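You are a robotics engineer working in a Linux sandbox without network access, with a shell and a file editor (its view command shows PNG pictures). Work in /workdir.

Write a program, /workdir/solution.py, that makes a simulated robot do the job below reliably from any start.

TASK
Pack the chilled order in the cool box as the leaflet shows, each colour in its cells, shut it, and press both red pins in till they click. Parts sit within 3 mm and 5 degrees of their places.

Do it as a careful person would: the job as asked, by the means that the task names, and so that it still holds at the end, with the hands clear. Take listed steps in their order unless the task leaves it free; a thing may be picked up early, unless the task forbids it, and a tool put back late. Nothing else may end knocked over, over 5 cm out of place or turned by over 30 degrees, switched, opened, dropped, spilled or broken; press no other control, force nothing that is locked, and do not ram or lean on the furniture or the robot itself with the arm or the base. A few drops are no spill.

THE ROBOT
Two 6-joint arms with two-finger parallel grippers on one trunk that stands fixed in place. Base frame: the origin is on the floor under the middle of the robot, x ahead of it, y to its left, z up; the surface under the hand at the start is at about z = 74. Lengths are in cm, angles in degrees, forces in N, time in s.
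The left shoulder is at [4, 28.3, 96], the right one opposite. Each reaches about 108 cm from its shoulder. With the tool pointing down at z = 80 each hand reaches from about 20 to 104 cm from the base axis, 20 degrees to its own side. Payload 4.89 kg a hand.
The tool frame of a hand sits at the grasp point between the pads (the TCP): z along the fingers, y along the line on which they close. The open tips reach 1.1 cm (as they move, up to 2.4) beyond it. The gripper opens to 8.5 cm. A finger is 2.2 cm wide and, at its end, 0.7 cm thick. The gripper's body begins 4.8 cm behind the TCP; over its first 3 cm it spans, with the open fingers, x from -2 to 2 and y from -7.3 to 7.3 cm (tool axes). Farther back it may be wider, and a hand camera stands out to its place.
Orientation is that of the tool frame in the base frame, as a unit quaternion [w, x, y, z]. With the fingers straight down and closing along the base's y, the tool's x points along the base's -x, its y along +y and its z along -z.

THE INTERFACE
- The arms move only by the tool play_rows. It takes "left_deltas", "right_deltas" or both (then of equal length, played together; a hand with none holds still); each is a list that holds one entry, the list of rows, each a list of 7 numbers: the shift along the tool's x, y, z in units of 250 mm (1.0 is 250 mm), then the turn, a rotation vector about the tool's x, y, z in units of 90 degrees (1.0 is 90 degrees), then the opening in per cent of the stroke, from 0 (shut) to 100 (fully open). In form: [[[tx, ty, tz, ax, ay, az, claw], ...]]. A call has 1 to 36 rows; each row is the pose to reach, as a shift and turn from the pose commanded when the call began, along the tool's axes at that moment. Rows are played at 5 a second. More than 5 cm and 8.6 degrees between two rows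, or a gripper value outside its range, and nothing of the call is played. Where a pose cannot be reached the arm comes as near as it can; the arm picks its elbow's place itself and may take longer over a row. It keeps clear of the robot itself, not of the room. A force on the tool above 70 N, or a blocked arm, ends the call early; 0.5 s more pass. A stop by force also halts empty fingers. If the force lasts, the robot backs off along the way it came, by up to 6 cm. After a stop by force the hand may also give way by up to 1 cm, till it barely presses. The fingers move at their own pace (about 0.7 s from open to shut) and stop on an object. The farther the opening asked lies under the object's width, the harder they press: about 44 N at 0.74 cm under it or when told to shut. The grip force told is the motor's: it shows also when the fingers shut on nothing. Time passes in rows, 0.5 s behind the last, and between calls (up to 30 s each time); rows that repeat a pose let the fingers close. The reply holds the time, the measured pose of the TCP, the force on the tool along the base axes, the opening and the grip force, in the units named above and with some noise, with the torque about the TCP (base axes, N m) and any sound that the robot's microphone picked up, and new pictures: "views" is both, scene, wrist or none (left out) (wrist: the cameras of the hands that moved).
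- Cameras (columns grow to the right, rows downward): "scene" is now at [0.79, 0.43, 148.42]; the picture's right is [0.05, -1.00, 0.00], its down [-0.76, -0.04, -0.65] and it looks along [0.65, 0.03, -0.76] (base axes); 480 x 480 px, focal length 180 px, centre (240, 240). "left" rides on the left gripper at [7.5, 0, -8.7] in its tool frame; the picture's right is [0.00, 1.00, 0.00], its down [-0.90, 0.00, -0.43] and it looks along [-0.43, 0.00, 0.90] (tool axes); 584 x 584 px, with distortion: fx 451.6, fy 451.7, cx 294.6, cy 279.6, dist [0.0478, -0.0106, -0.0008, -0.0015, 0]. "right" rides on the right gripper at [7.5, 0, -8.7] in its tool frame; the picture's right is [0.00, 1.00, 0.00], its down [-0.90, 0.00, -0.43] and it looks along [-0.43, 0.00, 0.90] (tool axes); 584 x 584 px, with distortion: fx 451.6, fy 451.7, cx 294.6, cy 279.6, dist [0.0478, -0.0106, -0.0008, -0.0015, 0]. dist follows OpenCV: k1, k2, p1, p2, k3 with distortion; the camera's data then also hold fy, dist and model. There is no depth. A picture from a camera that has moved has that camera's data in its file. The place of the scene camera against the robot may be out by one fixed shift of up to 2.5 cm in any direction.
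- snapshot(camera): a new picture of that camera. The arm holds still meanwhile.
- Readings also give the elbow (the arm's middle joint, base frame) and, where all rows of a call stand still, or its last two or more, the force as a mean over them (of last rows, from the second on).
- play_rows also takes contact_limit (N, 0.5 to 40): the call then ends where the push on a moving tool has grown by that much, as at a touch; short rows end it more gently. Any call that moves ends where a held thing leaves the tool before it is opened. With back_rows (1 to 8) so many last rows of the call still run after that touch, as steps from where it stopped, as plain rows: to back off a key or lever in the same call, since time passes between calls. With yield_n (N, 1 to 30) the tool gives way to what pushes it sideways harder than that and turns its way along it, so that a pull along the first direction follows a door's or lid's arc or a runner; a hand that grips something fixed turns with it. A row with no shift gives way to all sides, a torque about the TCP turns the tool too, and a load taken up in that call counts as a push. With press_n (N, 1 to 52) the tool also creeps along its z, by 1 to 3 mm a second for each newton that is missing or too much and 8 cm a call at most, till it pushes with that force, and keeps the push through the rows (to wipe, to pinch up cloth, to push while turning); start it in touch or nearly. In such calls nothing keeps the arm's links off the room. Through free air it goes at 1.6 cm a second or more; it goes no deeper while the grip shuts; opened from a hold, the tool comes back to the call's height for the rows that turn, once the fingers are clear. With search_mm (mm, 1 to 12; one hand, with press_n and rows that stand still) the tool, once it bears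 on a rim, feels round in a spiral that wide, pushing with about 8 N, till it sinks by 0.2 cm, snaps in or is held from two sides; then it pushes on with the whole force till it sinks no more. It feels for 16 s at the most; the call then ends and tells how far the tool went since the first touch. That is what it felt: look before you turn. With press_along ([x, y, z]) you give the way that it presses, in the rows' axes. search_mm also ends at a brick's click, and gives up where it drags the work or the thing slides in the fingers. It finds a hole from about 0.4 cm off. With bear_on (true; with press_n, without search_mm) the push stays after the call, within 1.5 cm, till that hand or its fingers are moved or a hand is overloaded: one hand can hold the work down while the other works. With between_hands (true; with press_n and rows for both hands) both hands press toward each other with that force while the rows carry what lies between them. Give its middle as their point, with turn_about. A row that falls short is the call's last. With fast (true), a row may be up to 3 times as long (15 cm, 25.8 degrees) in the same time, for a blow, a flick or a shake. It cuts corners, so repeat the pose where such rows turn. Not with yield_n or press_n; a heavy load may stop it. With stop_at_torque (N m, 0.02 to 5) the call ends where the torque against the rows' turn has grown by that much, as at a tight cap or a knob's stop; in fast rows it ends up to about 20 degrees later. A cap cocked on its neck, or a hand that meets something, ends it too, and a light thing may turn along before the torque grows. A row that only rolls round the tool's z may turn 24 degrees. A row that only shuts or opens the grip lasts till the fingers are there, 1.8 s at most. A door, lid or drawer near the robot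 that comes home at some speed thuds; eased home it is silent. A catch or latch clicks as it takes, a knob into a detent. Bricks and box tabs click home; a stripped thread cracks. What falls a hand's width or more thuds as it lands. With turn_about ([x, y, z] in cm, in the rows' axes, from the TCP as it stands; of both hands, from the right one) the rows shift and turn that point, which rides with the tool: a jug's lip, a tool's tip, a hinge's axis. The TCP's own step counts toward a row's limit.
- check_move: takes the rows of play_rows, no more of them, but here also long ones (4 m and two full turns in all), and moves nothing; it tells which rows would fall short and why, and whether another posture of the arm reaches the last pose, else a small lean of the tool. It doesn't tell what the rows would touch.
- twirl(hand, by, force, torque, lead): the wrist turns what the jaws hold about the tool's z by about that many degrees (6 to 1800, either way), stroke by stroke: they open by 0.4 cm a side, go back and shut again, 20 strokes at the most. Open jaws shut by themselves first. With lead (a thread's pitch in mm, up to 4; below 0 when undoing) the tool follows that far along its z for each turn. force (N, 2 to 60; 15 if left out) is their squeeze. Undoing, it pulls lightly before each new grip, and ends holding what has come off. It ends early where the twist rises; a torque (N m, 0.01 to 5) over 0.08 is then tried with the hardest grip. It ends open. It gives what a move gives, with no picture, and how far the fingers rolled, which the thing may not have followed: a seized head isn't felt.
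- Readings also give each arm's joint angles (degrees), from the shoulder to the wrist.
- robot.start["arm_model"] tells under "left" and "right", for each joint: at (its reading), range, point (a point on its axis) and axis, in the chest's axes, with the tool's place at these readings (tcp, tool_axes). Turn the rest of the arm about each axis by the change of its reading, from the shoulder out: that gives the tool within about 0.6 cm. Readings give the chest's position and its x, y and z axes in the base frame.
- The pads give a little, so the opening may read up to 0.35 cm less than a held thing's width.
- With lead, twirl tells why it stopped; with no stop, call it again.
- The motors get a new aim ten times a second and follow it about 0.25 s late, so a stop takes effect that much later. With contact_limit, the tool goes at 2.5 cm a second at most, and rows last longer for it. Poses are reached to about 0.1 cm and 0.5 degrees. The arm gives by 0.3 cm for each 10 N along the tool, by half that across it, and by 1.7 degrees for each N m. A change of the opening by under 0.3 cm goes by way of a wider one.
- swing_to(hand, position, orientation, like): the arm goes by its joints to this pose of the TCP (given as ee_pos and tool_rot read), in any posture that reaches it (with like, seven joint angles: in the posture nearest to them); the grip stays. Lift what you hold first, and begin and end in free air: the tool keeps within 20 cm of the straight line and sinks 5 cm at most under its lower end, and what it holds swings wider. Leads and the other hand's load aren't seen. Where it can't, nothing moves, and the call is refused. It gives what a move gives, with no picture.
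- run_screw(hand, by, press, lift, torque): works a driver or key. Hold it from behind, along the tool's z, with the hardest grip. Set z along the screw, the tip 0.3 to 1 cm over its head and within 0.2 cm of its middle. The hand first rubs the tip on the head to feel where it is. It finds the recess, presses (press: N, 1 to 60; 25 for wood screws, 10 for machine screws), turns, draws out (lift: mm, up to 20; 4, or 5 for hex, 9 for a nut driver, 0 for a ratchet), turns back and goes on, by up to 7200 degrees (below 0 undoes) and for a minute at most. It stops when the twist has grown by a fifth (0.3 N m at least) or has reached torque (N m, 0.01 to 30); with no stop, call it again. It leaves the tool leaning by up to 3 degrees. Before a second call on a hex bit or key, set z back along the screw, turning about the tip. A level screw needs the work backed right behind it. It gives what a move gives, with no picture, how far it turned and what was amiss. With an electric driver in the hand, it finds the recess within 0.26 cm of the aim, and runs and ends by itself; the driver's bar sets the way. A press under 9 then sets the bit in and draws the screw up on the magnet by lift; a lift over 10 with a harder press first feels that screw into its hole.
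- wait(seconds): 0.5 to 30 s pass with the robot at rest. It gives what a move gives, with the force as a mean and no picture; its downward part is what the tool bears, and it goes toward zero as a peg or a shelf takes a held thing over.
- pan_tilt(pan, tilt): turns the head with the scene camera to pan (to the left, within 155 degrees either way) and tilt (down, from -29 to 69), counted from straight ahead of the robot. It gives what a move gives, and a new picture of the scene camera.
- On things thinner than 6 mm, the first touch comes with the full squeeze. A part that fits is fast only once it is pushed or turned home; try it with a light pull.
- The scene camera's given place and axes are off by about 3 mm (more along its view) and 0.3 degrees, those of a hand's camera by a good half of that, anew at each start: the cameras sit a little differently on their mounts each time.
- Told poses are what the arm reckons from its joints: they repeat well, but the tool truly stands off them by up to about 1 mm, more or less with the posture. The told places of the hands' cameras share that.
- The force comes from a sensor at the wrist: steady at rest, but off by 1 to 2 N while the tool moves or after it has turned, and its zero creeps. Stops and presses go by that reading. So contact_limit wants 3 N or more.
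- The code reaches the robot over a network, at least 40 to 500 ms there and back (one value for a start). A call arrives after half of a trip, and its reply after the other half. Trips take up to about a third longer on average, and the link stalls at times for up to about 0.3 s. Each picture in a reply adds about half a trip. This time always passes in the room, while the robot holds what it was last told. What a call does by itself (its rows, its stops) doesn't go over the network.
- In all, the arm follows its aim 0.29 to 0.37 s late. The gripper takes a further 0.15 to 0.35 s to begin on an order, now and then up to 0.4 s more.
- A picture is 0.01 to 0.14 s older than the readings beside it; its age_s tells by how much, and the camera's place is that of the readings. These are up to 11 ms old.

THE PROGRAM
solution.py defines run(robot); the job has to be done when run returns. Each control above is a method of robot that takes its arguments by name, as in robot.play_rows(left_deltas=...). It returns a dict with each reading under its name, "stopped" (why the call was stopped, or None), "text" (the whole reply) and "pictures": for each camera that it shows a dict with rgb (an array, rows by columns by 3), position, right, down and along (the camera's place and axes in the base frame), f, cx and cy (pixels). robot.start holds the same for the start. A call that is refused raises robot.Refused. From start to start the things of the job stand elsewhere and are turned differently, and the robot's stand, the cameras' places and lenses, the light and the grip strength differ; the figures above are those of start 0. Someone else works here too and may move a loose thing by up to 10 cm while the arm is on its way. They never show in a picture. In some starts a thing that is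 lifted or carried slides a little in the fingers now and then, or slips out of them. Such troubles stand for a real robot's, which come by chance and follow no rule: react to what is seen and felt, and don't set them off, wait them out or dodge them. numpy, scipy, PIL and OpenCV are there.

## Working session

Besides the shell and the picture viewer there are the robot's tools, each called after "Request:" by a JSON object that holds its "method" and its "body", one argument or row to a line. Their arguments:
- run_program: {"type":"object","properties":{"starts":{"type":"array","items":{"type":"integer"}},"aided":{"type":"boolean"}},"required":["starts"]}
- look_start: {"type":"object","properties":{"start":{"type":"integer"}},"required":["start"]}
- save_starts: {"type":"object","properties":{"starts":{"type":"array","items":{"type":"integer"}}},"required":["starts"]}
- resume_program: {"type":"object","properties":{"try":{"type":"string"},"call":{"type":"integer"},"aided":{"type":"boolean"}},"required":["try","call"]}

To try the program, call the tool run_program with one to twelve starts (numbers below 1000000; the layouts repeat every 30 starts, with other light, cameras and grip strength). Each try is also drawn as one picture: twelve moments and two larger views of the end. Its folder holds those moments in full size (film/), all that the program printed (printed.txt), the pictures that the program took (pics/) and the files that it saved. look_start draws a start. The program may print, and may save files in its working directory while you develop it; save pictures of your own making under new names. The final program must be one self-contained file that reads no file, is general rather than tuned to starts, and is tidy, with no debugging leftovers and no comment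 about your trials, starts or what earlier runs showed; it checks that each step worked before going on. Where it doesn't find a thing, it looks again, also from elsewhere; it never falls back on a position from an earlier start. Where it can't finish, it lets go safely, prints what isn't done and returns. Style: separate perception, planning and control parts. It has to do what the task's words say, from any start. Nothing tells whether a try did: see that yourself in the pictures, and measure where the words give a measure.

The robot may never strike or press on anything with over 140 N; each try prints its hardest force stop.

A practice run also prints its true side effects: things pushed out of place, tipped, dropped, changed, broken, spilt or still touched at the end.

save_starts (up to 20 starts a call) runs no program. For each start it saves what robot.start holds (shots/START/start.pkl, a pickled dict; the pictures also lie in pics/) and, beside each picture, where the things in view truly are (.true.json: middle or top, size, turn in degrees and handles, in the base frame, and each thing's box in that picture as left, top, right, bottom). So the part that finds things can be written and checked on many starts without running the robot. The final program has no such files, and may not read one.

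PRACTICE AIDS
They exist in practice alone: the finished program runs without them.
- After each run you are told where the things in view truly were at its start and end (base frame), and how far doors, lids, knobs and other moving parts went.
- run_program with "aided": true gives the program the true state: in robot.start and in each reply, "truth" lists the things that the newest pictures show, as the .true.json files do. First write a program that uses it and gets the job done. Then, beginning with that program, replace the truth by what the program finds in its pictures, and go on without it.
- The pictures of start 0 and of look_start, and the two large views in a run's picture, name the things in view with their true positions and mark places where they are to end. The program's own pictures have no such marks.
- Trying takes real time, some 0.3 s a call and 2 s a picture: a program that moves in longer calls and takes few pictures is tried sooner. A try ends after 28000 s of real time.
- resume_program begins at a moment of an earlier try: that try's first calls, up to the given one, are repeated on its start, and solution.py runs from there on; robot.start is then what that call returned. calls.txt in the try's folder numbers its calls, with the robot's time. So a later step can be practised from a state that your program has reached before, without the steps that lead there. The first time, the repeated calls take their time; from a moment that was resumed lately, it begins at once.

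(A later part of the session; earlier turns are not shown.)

```bash
cd /workdir && ls && wc -l src/*.py dev/*.py && cat src/10_geometry.py src/20_models.py
```

```text
build.py
dev
pics
runs
shots
solution.py
src
start0
tmp
   252 src/10_geometry.py
   340 src/20_models.py
   481 src/30_perception.py
   355 src/40_planning.py
   105 src/50_control.py
   267 src/60_job.py
    75 dev/base.py
    25 dev/data.py
    41 dev/geo.py
    82 dev/hook.py
    22 dev/kin0.py
    21 dev/m_box.py
    17 dev/m_box2.py
    16 dev/m_it.py
    19 dev/m_lid.py
    19 dev/m_rail.py
    61 dev/m_rev.py
    15 dev/m_room.py
    31 dev/m_room2.py
    69 dev/meas.py
    22 dev/mock.py
    11 dev/mont.py
    37 dev/rec.py
    25 dev/resume.py
  1751 dev/sol.py
     8 dev/sub.py
    26 dev/survey.py
    11 dev/t_cal.py
    26 dev/t_col.py
    16 dev/t_dbg.py
    12 dev/t_dbg2.py
    12 dev/t_dbg3.py
    14 dev/t_find.py
    22 dev/t_load.py
    10 dev/t_loc.py
    22 dev/t_mount.py
    31 dev/t_plan.py
    17 dev/t_seat.py
    11 dev/t_survey.py
    27 dev/t_why.py
     7 dev/t_x.py
    20 dev/viz.py
    27 dev/x_strip.py
  4478 total
"""Packs the chilled order into the cool box as its leaflet shows, shuts it and pins the lid.

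Lengths are in cm, angles in degrees, forces in N. A pose is a 4 x 4 matrix. The "station" frame
has its origin on the floor under the middle of the cool box, x away from the robot, y to the left.

The file has five parts: geometry, models, perception, planning and control; the job comes last.
"""
from contextlib import suppress
from dataclasses import dataclass
from functools import cached_property, lru_cache
from itertools import cycle, product, takewhile

import cv2
import numpy as np
from scipy.sparse.csgraph import dijkstra
from scipy.spatial import ConvexHull
from scipy.spatial.transform import Rotation

# ======================================================================================
# Geometry
# ======================================================================================

UP = np.array([0.0, 0.0, 1.0])


def unit(v):
    return v / np.maximum(np.linalg.norm(v, axis=-1, keepdims=True), 1e-12)


def shift(x=0.0, y=0.0, z=0.0):
    pose = np.eye(4)
    pose[:3, 3] = x, y, z
    return pose


def turn(axis, degrees):
    """The rotation about 'x', 'y' or 'z' as a pose; an array of angles gives an array of poses."""
    angle = np.radians(degrees)
    i, j = {"x": (1, 2), "y": (2, 0), "z": (0, 1)}[axis]
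    pose = np.broadcast_to(np.eye(4), np.shape(angle) + (4, 4)).copy()
    pose[..., i, i] = pose[..., j, j] = np.cos(angle)
    pose[..., j, i] = np.sin(angle)
    pose[..., i, j] = -np.sin(angle)
    return pose


def twist(step):
    """The pose that shifts by step[:3] and turns by the rotation vector step[3:] (radians); steps may be stacked."""
    pose = np.broadcast_to(np.eye(4), step.shape[:-1] + (4, 4)).copy()
    pose[..., :3, 3] = step[..., :3]
    pose[..., :3, :3] = Rotation.from_rotvec(step[..., 3:]).as_matrix()
    return pose


def step_of(pose):
    """The inverse of twist."""
    return np.r_[pose[:3, 3], Rotation.from_matrix(pose[:3, :3]).as_rotvec()]


def inverse(pose):
    return np.linalg.inv(pose)


def apply(pose, points):
    """Points (n x 3) carried by one pose or by an array of poses."""
    return np.asarray(points, float) @ np.swapaxes(pose[..., :3, :3], -1, -2) + pose[..., None, :3, 3]


def moved(pose, offset):
    """The pose shifted along the base axes."""
    return shift(*offset) @ pose


def about(point, motion):
    """The motion carried out about a point instead of the origin."""
    return shift(*point) @ motion @ shift(*-np.asarray(point))


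def at_height(pose, z):
    return moved(pose, (z - pose[2, 3]) * UP)


def angle_between(a, b):
    return np.degrees(np.arccos(np.clip(np.sum(unit(a) * unit(b), axis=-1), -1.0, 1.0)))


def straight(start, end, spacing=4.0, turn_spacing=7.0):
    """Evenly spaced poses on the straight way from start (left out) to end."""
    step = step_of(inverse(start) @ end)
    count = int(max(np.linalg.norm(step[:3]) / spacing, np.degrees(np.linalg.norm(step[3:])) / turn_spacing)) + 1
    return np.array([start @ twist(step * k / count) for k in range(1, count + 1)])


class Piece:
    """A convex piece of one colour (tone)."""

    def __init__(self, points, tone):
        points = np.unique(np.round(points, 6), axis=0)
        hull = ConvexHull(points)
        self.tone = tone
        self.corners = points[hull.vertices]
        self.planes = np.unique(hull.equations.round(5) + 0.0, axis=0)
        self.facets = points[hull.simplices]
        self.normals = normals = hull.equations[:, :3]
        self.edges = np.array([
            [*points[np.delete(simplex, k)], normals[face], normals[other]]
            for face, simplex in enumerate(hull.simplices)
            for k, other in enumerate(hull.neighbors[face])
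            if face < other and normals[face] @ normals[other] < 0.9999])

    def distance(self, points):
        """A lower bound on the distance of the points from the piece; below zero inside it."""
        return (points @ self.planes[:, :3].T + self.planes[:, 3]).max(axis=-1)

    def hides(self, points, eye, skin=0.03):
        """Whether the piece lies between each point and the eye."""
        near = points @ self.planes[:, :3].T + self.planes[:, 3] + skin
        slope = self.planes[:, :3] @ eye + self.planes[:, 3] + skin - near
        crossing = -near / np.where(np.abs(slope) < 1e-9, 1e-9, slope)
        enters = np.where(slope <= -1e-9, crossing, 0.0).max(axis=1)
        leaves = np.where(slope > -1e-9, crossing, 1.0).min(axis=1)
        return np.maximum(enters, 0.0) < np.minimum(leaves, 1.0)


def block(xs, ys, zs, tone=None, rounding=0.0):
    """A box between the given bounds, with rounded edges if asked for."""
    bounds = np.sort([xs, ys, zs], axis=1)
    octant = unit(np.array([d for d in product(range(3), repeat=3) if sum(d) == 2] + [(1, 1, 1)], float))
    points = [bounds.mean(axis=1) + np.array(signs) * (np.ptp(bounds, axis=1) / 2 + rounding * (octant - 1))
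              for signs in product((-1, 1), repeat=3)]
    return Piece(np.vstack(points), tone)


def lathe(profile, tone, x=0.0, y=0.0, sides=24):
    """A piece turned about the upright through x, y; the profile lists (radius, height)."""
    angles = np.linspace(0, 2 * np.pi, sides, endpoint=False)
    return Piece([(x + r * np.cos(a), y + r * np.sin(a), z) for r, z in profile for a in angles], tone)


def both(half):
    return -half, half


class Shape:
    """A rigid thing made of convex pieces."""

    def __init__(self, *pieces):
        self.pieces = pieces
        self.corners = np.vstack([piece.corners for piece in pieces])
        self.low, self.high = self.corners.min(axis=0), self.corners.max(axis=0)
        self.middle = (self.low + self.high) / 2
        self.radius = np.linalg.norm(self.corners - self.middle, axis=1).max()

    def distance(self, points):
        return np.min([piece.distance(points) for piece in self.pieces], axis=0)

    def hides(self, points, eye):
        return np.any([piece.hides(points, eye) for piece in self.pieces], axis=0)

    @cached_property
    def edge_samples(self):
        """Points on the edges, with direction, both face normals, the length stood for and the piece's number."""
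        rows = []
        for number, piece in enumerate(self.pieces):
            for a, b, first, second in piece.edges:
                length = np.linalg.norm(b - a)
                count = int(length / 0.35) + 1
                rows += [np.r_[a + (b - a) * (k + 0.5) / count, unit(b - a), first, second, length / count, number]
                         for k in range(count)]
        rows = np.array(rows)
        across = 0.02 * unit(rows[:, 6:9] - rows[:, 9:12])
        seam = np.zeros(len(rows), bool)
        for number, piece in enumerate(self.pieces):
            alike = np.array([other.tone == piece.tone for other in self.pieces])[rows[:, 13].astype(int)]
            covered = np.minimum(piece.distance(rows[:, :3] + across), piece.distance(rows[:, :3] - across)) < -0.005
            seam |= covered & alike & (rows[:, 13] != number)
        return rows[~seam]

    @cached_property
    def patches(self):
        """The outer surface in equal patches: their places, normals and tones."""
        facets = np.vstack([piece.facets for piece in self.pieces])
        normals = np.vstack([piece.normals for piece in self.pieces])
        tones = np.concatenate([[piece.tone] * len(piece.facets) for piece in self.pieces])
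        areas = np.linalg.norm(np.cross(facets[:, 1] - facets[:, 0], facets[:, 2] - facets[:, 0]), axis=1) / 2
        count = 1500
        chance = np.random.default_rng(0)
        chosen = chance.choice(len(facets), count, p=areas / areas.sum())
        places = np.einsum("nk,nkj->nj", chance.dirichlet(np.ones(3), count), facets[chosen])
        outer = np.flatnonzero(self.distance(places + 0.03 * normals[chosen]) > 0.0)
        spread, apart = [], np.full(len(outer), np.inf)
        for _ in range(160):
            spread.append(outer[np.argmax(apart)])
            apart = np.minimum(apart, np.linalg.norm(places[outer] - places[spread[-1]], axis=1))
        return places[spread], normals[chosen][spread], tones[chosen][spread]

    @cached_property
    def skin(self):
        """Well spread points on the surface, for collision checks."""
        points = np.vstack([self.corners, self.edge_samples[:, :3]])
        _, first = np.unique(np.round(points / max(0.6, self.radius / 7)), axis=0, return_index=True)
        return points[first]


class Body:
    """A shape at a pose."""

    def __init__(self, shape, pose):
        self.shape, self.pose = shape, pose

    @property
    def middle(self):
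        return apply(self.pose, [self.shape.middle])[0]

    @property
    def bounds(self):
        corners = apply(self.pose, self.shape.corners)
        return corners.min(axis=0), corners.max(axis=0)

    def distance(self, points, radii=0.0, far=3.0):
        """The gap between the body and each of the balls, counted up to far."""
        local = apply(inverse(self.pose), points)
        radii = np.broadcast_to(radii, len(local))
        gap = np.full(len(local), far)
        near = np.maximum(self.shape.low - local, local - self.shape.high).max(axis=1) < radii + far
        if near.any():
            gap[near] = np.minimum(self.shape.distance(local[near]) - radii[near], far)
        return gap

    def gap(self, other):
        """The gap between two bodies, counted up to 3 cm."""
        return min(a.distance(apply(b.pose, b.shape.skin)).min() for a, b in ((self, other), (other, self)))

    def off_sight(self, points, eye):
        """How far the lines from the eye to the points pass from the ball around the body."""
        sight, middle = points - eye, self.middle - eye
        reach = np.clip(sight @ middle / np.sum(sight ** 2, axis=1), 0.0, 1.0)
        return np.linalg.norm(reach[:, None] * sight - middle, axis=1) - self.shape.radius

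    def may_hide(self, other, eye):
        return self.off_sight(other.middle[None], eye)[0] < other.shape.radius

    def hides(self, points, eye):
        """Whether the body lies between each point and the eye."""
        near = self.off_sight(points, eye) < 0
        hidden = np.zeros(len(points), bool)
        if near.any():
            back = inverse(self.pose)
            hidden[near] = self.shape.hides(apply(back, points[near]), apply(back, [eye])[0])
        return hidden


# ======================================================================================
# Models: the parts, the station, the leaflet's plan and the robot
# ======================================================================================

TABLE_Z, BOARD_Z, FLOOR_Z, LID_Z = 74.0, 75.2, 76.8, 82.8
WALL_Z, RIM_Z, LIP_Z = 81.75, 82.7, 83.5       # of the box's rounded edges, as they look
TABLE_X, TABLE_Y = (-48.7, 30.0), (-61.5, 57.8)
BOARD_X, BOARD_Y = (-23.1, 10.5), (-43.8, 39.65)
CELL_PITCH, HOLE_Y, LID_EAR = 4.2, 13.8, 1.35
PIN_TRAVEL = 1.0            # from where a pin rests in its hole to where it is pressed home
STRIP_RACKS = {"brown strip": [(-14.0, 8.5), (-19.0, 8.5)], "yellow strip": [(-14.0, -8.0), (-19.0, -8.0)]}
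PIN_HOLDERS, HOLDER_Z = [(-7.5, -17.5), (7.5, -17.5)], 78.2


@dataclass(frozen=True, eq=False)
class Grip:
    """A place where the pads may close on a part. The hand may spin about its frame's z and lean against it."""
    frame: np.ndarray
    width: float
    depth: float                # from that place to the fingertips
    spins: tuple = ()           # none listed means any


@dataclass(frozen=True, eq=False)
class Kind:
    """A kind of part. Its frame has the origin under its foot and z along its upright axis."""
    name: str
    tone: str
    shape: Shape
    grips: tuple
    rests: tuple                # the ways it can rest on a level surface, as rotations
    is_round: bool
    entry: float                # how deep it sits in its place
    lean_limit: float = 35.0    # of the hand against its axis while it is put in

    def resting(self, rest, x, y, yaw, surface):
        """Its pose with its middle over x, y, resting on a surface of that height."""
        pose = turn("z", yaw) @ rest
        middle = apply(pose, [self.shape.middle])[0]
        return moved(pose, (x - middle[0], y - middle[1], surface - apply(pose, self.shape.corners)[:, 2].min()))


UPRIGHT, ON_SIDE, ON_EDGE = np.eye(4), turn("y", 90), turn("x", 90)


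def grips(width, *places, spins=()):
    """Grips on a part's upright axis, each given by its height and depth."""
    return tuple(Grip(shift(z=height), width, depth, spins) for height, depth in places)


def juice_bottle(name, tone):
    shape = Shape(lathe([(1.52, 0.0), (1.78, 0.3), (1.78, 1.15)], tone),
                  lathe([(1.79, 1.15), (1.79, 4.25)], "white"),
                  lathe([(1.78, 4.25), (1.78, 5.45), (1.35, 6.35), (0.85, 7.2)], tone),
                  lathe([(1.2, 7.2), (1.2, 8.7), (1.1, 8.8)], tone))
    holds = grips(2.4, (8.0, 0.85)) + grips(3.56, (4.6, 1.0), (1.8, 1.0))
    return Kind(name, tone, shape, holds, (UPRIGHT, ON_SIDE), True, 5.0)


def grid_strip(name, tone, length, slots):
    """A strip along x, with two slots between the given heights. Lying flat, it is held by its edges at one end."""
    half, cut = length / 2, CELL_PITCH / 2
    web = (0.0, slots[0]) if slots[0] > 0 else (slots[1], 5.0)
    teeth = [(-half, -cut - 0.18), both(cut - 0.18), (cut + 0.18, half)]
    shape = Shape(block(both(half), both(0.15), web, tone), *[block(xs, both(0.15), slots, tone) for xs in teeth])
    by_edges = tuple(Grip(shift(x, 0.0, 2.5) @ ON_SIDE, 5.0, depth, (90, 270))
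                     for depth in (0.6, 0.07) for x in both(half - 0.5))
    return Kind(name, tone, shape, grips(0.3, (4.1, 0.9), spins=(0, 180)) + by_edges, (UPRIGHT, ON_EDGE), False, 5.0, 20.0)


def hole(x, y, z):
    return lathe([(0.45, z - 0.02), (0.45, z)], "hole", x, y, sides=16)


def ears(zs):
    """The two ears of the box or the lid, with their holes."""
    return [piece for side in (-1, 1) for piece in (block(both(2.0), (side * 11.6, side * 15.3), zs, "white"),
                                                    hole(0.0, side * HOLE_Y, zs[1]))]


CARROT = juice_bottle("carrot juice", "orange")
KALE = juice_bottle("kale juice", "green")
BEET = juice_bottle("beet juice", "purple")
LOGGER = Kind("temperature logger", "dark",
              Shape(lathe([(1.42, 0.0), (1.73, 0.3), (1.73, 5.8), (1.19, 6.6)], "dark"),
                    lathe([(1.19, 6.6), (1.19, 8.4), (1.0, 8.6)], "dark")),
              grips(2.4, (7.8, 0.85)) + grips(3.46, (4.6, 1.0), (1.8, 1.0)), (UPRIGHT, ON_SIDE), True, 5.0)
ICE = Kind("ice block", "ice",
           Shape(block(both(1.05), both(2.8), (0.0, 8.4), "ice", rounding=0.42),
                 lathe([(0.68, 8.4), (0.68, 9.05)], "white", sides=16)),
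           grips(2.1, (7.55, 0.7), (6.6, 1.2), spins=(90, 270)) + grips(5.6, (6.6, 0.7), (6.6, 0.3), spins=(0, 180))
           + grips(2.1, (2.0, 1.2), spins=(90, 270)) + grips(5.6, (2.0, 0.6), spins=(0, 180)),
           (UPRIGHT, ON_SIDE, ON_EDGE), False, 6.75, 25.0)
BROWN = grid_strip("brown strip", "brown", 13.25, (2.5, 5.0))
YELLOW = grid_strip("yellow strip", "yellow", 12.15, (0.0, 2.5))
STRIPS = (BROWN, YELLOW)
LID = Kind("lid", "white",
           Shape(block(both(8.33), both(11.62), (0.0, 5.03), "white"),
                 block(both(1.17), both(4.97), (5.03, 7.0), "white"), *ears((0.0, LID_EAR))),
           grips(2.4, (6.3, 0.9), spins=(90, 270)), (UPRIGHT,), False, 3.2, 20.0)
PIN = Kind("pin", "red",
           Shape(lathe([(0.23, 0.0), (0.4, 0.45), (0.4, 2.6)], "red", sides=16),
                 lathe([(1.0, 2.6), (1.0, 3.9), (0.9, 4.0)], "red")),
           grips(2.0, (3.2, 0.8), (3.3, 0.55), (3.5, 0.3), (4.0, 0.75)), (UPRIGHT, ON_SIDE), True, 2.6, 55.0)


def cell(row, column):
    return shift(row * CELL_PITCH, column * CELL_PITCH, FLOOR_Z)


# The leaflet's steps in their order: a kind of part and its places in the station frame.
LEAFLET = [
    (BROWN, [cell(side / 2, 0) @ turn("z", 90) for side in (1, -1)]),
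    (YELLOW, [cell(0, side / 2) for side in (1, -1)]),
    (ICE, [shift(x, y, FLOOR_Z) @ turn("z", 90) for y in (8.3, -8.3) for x in (3.23, -3.23)]),
    (LOGGER, [cell(0, 0)]),
    (KALE, [cell(1, 0), cell(-1, 0)]),
    (BEET, [cell(0, 1), cell(0, -1)]),
    (CARROT, [cell(row, column) for row in (1, -1) for column in (1, -1)]),
    (LID, [shift(0, 0, LID_Z)]),
    (PIN, [shift(0, side * HOLE_Y, LID_Z + LID_EAR - PIN.entry + PIN_TRAVEL) for side in (-1, 1)]),
]

# The racks and holders in which the parts stand that cannot safely stand by themselves.
SOCKETS = {kind: [shift(x, y, BOARD_Z) @ turn("z", 90) for x, y in STRIP_RACKS[kind.name]] for kind in STRIPS}
SOCKETS[PIN] = [shift(x, y, HOLDER_Z - PIN.entry) for x, y in PIN_HOLDERS]


def cool_box():
    pieces = [block(both(8.33), both(11.62), (BOARD_Z, FLOOR_Z), "white"), *ears((RIM_Z - 1.4, RIM_Z))]
    for s in (-1, 1):
        pieces += [block((s * 6.17, s * 8.33), both(11.62), (BOARD_Z, RIM_Z), "white"),
                   block(both(8.33), (s * 9.45, s * 11.62), (BOARD_Z, RIM_Z), "white"),
                   block((s * 6.17, s * 6.93), both(10.2), (RIM_Z, LIP_Z), "white"),
                   block(both(6.93), (s * 9.45, s * 10.2), (RIM_Z, LIP_Z), "white"),
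                   block(both(6.17), (s * 6.67, s * 7.15), (FLOOR_Z, WALL_Z), "white"),
                   block(both(0.3), (s * 7.15, s * 9.45), (FLOOR_Z, WALL_Z), "white")]
        pieces += [block(xs, (s * 6.15, s * 6.67), (FLOOR_Z, WALL_Z), "white")
                   for xs in ((-6.17, -2.28), both(1.92), (2.28, 6.17))]
    return Shape(*pieces)


def fittings():
    """The wooden things on the board: strip racks, ice racks, pin holders and the box's corner blocks."""
    shapes = [Shape(*[block((x + s * 0.2, x + s * 0.8), (y - 4.4, y + 4.4), (BOARD_Z, 76.3), "wood") for s in (-1, 1)])
              for places in STRIP_RACKS.values() for x, y in places]
    shapes.append(Shape(*[block((-19.42, -15.58), (y - 0.24, y + 0.24), (BOARD_Z, 76.3), "wood")
                          for first in (-19.14, -25.35, -31.56, -37.77) for y in (first, first - 2.67)]))
    shapes += [Shape(block((x - 1.6, x + 1.6), (y - 1.6, y + 1.6), (BOARD_Z, HOLDER_Z), "wood"), hole(x, y, HOLDER_Z))
               for x, y in PIN_HOLDERS]
    shapes += [Shape(block((a * 8.4, a * 9.4), (b * 9.0, b * 12.7), (BOARD_Z, 77.2), "wood"),
                     block((a * 5.7, a * 9.4), (b * 11.7, b * 12.7), (BOARD_Z, 77.2), "wood"))
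               for a, b in product((-1, 1), repeat=2)]
    return shapes


BOX = cool_box()
TABLE = Shape(block((TABLE_X[0], TABLE_X[1] + 10), (TABLE_Y[0], 150.0), (60.0, TABLE_Z), "wood"))
BOARD = Shape(block(BOARD_X, BOARD_Y, (TABLE_Z, BOARD_Z), "mat"))
LEAFLET_STAND = Shape(Piece([(x, y, z) for y in (-22.8, 19.2) for x, z in ((11.2, 74.0), (25.8, 100.6), (30.0, 74.0))],
                            "white"))
ROOM = [Shape(block((-160.0, -33.0), (-110.0, -63.8), (0.0, 200.0))),       # storage rack
        Shape(block((32.0, 60.0), (-110.0, 150.0), (0.0, 200.0))),          # back wall
        Shape(block((-160.0, 60.0), (-130.0, -100.0), (0.0, 200.0))),       # side wall
        Shape(block((-10.0, 60.0), (-70.0, 150.0), (144.0, 200.0)))]        # wall shelf
FITTINGS = fittings()
ON_TABLE = [BOX, LEAFLET_STAND, *FITTINGS]
LID_HOLES = [Shape(hole(0.0, side * HOLE_Y, LID_Z + LID_EAR)) for side in (-1, 1)]
CLUTTER = Shape(block(TABLE_X, TABLE_Y, (TABLE_Z, 85.0)))                   # where loose things may be

SIDES = {"left": 1, "right": -1}
UPPER_ARM, FOREARM, ARM_OFFSET, WRIST_LINK, HAND_LINK = 42.5, 39.2, 13.4, 10.0, 24.2
JOINT_LOW = np.array([-100.0, -60.0, 14.0, -50.0, 22.0, -168.0])
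JOINT_HIGH = np.array([100.0, 100.0, 152.0, 260.0, 158.0, 168.0])
STROKE = 8.5
POINTING_DOWN = turn("y", 180)
CAMERA_MOUNT = shift(7.5, 0.0, -8.7) @ turn("y", -25.4) @ turn("z", 90)
TRUNK = Body(Shape(block((-20.0, 22.0), both(55.0), (0.0, 82.0)), block(both(8.0), both(7.0), (0.0, 160.0))), np.eye(4))


def shoulder(side):
    return np.array([6.0, 42.0 * SIDES[side], 96.0])


def arm_frames(side, joints):
    """The frames at the shoulder, elbow, first wrist joint and tool, for joint angles (... x 6)."""
    s, q = SIDES[side], np.moveaxis(np.asarray(joints, float), -1, 0)
    upper = shift(*shoulder(side)) @ turn("z", -s * q[0]) @ turn("y", q[1])
    elbow = upper @ shift(z=UPPER_ARM) @ turn("y", q[2])
    wrist = elbow @ shift(0, -s * ARM_OFFSET, FOREARM) @ turn("y", -q[3])
    tool = (wrist @ shift(WRIST_LINK) @ turn("x", s * q[4]) @ turn("y", q[5]) @ turn("x", s * 90) @ turn("z", 180)
            @ shift(z=HAND_LINK))
    return upper, elbow, wrist, tool


def arm_joints(side, tool):
    """The joint angles, elbow up, for tool poses (... x 4 x 4); NaN where the arm cannot take the pose."""
    s, along = SIDES[side], tool[..., :3, 2]
    centre = tool[..., :3, 3] - HAND_LINK * along - shoulder(side)
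    with np.errstate(invalid="ignore"):
        pan = (np.arctan2(centre[..., 1], centre[..., 0])
               + s * np.arcsin(ARM_OFFSET / np.hypot(centre[..., 0], centre[..., 1])))
        ahead = np.stack([np.cos(pan), np.sin(pan), 0 * pan], axis=-1)
        across = np.cross(UP, ahead)
        link = unit(np.cross(along, across))
        wrist = centre - WRIST_LINK * link
        out, high = np.sum(wrist * ahead, axis=-1), wrist[..., 2]
        bend = np.arccos((out ** 2 + high ** 2 - UPPER_ARM ** 2 - FOREARM ** 2) / (2 * UPPER_ARM * FOREARM))
        lift = np.arctan2(out, high) - np.arctan2(FOREARM * np.sin(bend), UPPER_ARM + FOREARM * np.cos(bend))
        pitch = lift + bend + np.arctan2(link[..., 2], np.sum(link * ahead, axis=-1))
        sway = np.arccos(-s * np.sum(along * across, axis=-1))
        roll = -s * np.arctan2(np.sum(link * tool[..., :3, 1], axis=-1), -np.sum(link * tool[..., :3, 0], axis=-1))
        joints = np.degrees(np.stack([-s * pan, lift, bend, pitch, sway, roll], axis=-1))
        possible = np.all((joints >= JOINT_LOW) & (joints <= JOINT_HIGH), axis=-1)
    return np.where(possible[..., None], joints, np.nan)


def fingertip(opening):
    """How far the fingertips reach beyond the TCP."""
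    return float(np.interp(opening, [0.0, 1.2, 2.4, 4.0, 5.6, 7.0, 8.5], [2.39, 2.42, 2.38, 2.23, 1.96, 1.6, 1.07]))


@lru_cache(maxsize=None)
def hand_balls(opening):
    """Balls (x, y, z, radius) in the tool frame that fill the gripper, with its camera."""
    half, tip = opening / 2, fingertip(opening)
    knuckle, heel = np.array([half + 0.9, tip - 4.4]), np.array([half + 2.5, tip - 4.9])
    crank = np.array([5.4 + opening * 0.13, -6.4 - opening * 0.3])
    finger = [(x, half + y, tip, 0.0) for x in (-1.1, 0.0, 1.1) for y in (0.0, 0.7)]
    finger += [(x, half + 0.35, tip - z, 0.35) for x in (-0.78, 0.0, 0.78) for z in (0.35, 1.0, 1.7, 2.4, 3.2)]
    finger += [(x, half + 0.95, tip - z, 0.35) for x in (-0.35, 0.35) for z in (1.05, 1.8, 2.6, 3.3)]
    finger += [(x, *(knuckle + k * ((1.3, -6.8) - knuckle)), 0.85) for x in (-1.2, 0.0, 1.2) for k in (0, 0.3, 0.6)]
    finger += [(x, *(heel + k * (crank - heel)), 0.95) for x in (-0.6, 0.6) for k in (0, 0.25, 0.5, 0.75, 1)]
    body = [(0.0, y, -6.9, 2.2) for y in (-2.2, 0.0, 2.2)] + [(0.0, 0.0, -z, 4.4) for z in (12, 15, 18)]
    body += [(-4.3, y, -z, 1.9) for y in (-0.8, 0.8) for z in (8.4, 10.3)]
    camera = [(5.3, 0.0, -11.0, 1.5)] + [(8.1, y, -9.2, 2.3) for y in (-1.0, 1.0)]
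    return np.array(finger + [(x, -y, z, r) for x, y, z, r in finger] + body + camera)


def link_balls(side, joints):
    """Centres (... x n x 3) and radii of balls that fill the arm's links with a margin; the wrist comes first."""
    s = SIDES[side]
    upper, elbow, wrist, tool = arm_frames(side, joints)
    groups = [(tool, [(0, 0, -z) for z in (21, 24, 27)], 5.0),
              (wrist, [(x, 0, 0) for x in (-2, 2, 6)] + [(0, s * y, 0) for y in (4, 8, 12, 15)], 5.0),
              (elbow, [(0, -s * 0.7, z) for z in np.linspace(8, FOREARM, 11)], 5.0),
              (upper, [(0, -s * y, UPPER_ARM) for y in (0, 7, 14)], 7.0),
              (upper, [(0, -s * 13.8, z) for z in np.linspace(0, 36, 7)], 6.5)]
    return (np.concatenate([apply(frame, centres) for frame, centres, _ in groups], axis=-2),
            np.concatenate([np.full(len(centres), radius) for _, centres, radius in groups]))


class Part(Body):
    """A part of the order, where it was last seen."""

    def __init__(self, kind, pose):
        super().__init__(kind.shape, pose)
        self.kind = kind
        self.place = None       # the number of the leaflet's place that it has been packed into

    @property
    def packed(self):
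        return self.place is not None

    @property
    def tilt(self):
        return angle_between(self.pose[:3, 2], UP)


class Scene:
    """What is known of the workplace: where the station is, and the parts found so far."""

    def __init__(self, station, parts=()):
        self.station = station
        self.parts = list(parts)

    def without(self, parts):
        return Scene(self.station, [part for part in self.parts if part not in parts])

    def bodies(self, shapes):
        return [Body(shape, self.station) for shape in shapes]

    def obstacles(self, without=None):
        return [TRUNK, *self.bodies([TABLE, BOARD, *ON_TABLE, *ROOM]), *(p for p in self.parts if p is not without)]

    def screens(self, without=None):
        return [body for body in self.bodies(ON_TABLE) + self.parts if body is not without]

    def landmark(self, kind, pose):
        """The box, hole or rack into which a part goes to take this pose; None if it goes onto the table."""
        if self.at_box(pose) and kind is not PIN:
            return Body(BOX, self.station)
        sockets = self.bodies(FITTINGS + LID_HOLES) if kind in SOCKETS else []
        return next((body for body in sockets if np.linalg.norm(body.middle - pose[:3, 3]) < 2.0), None)

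    def next_kind(self):
        """The kind of part that the leaflet asks for next; None when all are packed."""
        return next((kind for kind, _ in LEAFLET if self.open_places(kind)), None)

    def missing(self, kind):
        return len(dict(LEAFLET)[kind]) - sum(part.kind is kind for part in self.parts)

    def loose(self, kind):
        return [part for part in self.parts if part.kind is kind and not part.packed]

    def open_places(self, kind):
        """The leaflet's places for the kind that are still empty, by their numbers."""
        filled = [part.place for part in self.parts if part.kind is kind]
        return {number: self.station @ pose for number, pose in enumerate(dict(LEAFLET)[kind]) if number not in filled}

    def local(self, points):
        return apply(inverse(self.station), points)

    def spread(self, xs, ys, z, count=25):
        """Points all over a level rectangle of the station."""
        return apply(self.station, list(product(np.linspace(*xs, count), np.linspace(*ys, count), [z])))

    def at_box(self, pose):
        """Whether a part at this pose is in or on the box."""
        x, y, z = self.local([pose[:3, 3]])[0]
        return abs(x) < BOX.high[0] and abs(y) < BOX.high[1] and z > FLOOR_Z - 0.3

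    def on_table(self, point):
        x, y, _ = self.local([point])[0]
        return TABLE_X[0] < x < TABLE_X[1] and TABLE_Y[0] < y < TABLE_Y[1]

    def off_board(self, points):
        """How far the points lie outside the board, seen from above; below zero over it."""
        x, y, _ = self.local(points).T
        return np.max([BOARD_X[0] - x, x - BOARD_X[1], BOARD_Y[0] - y, y - BOARD_Y[1]], axis=0)

    def surface(self, point):
        """The height of the board or the table under a point."""
        return BOARD_Z if self.off_board([point])[0] < 0 else TABLE_Z

    def may_bear(self, points, surface):
        """Whether things roughly over these points could rest on a surface of that height."""
        return self.off_board(points) * (1 if surface == BOARD_Z else -1) < 1.5
```

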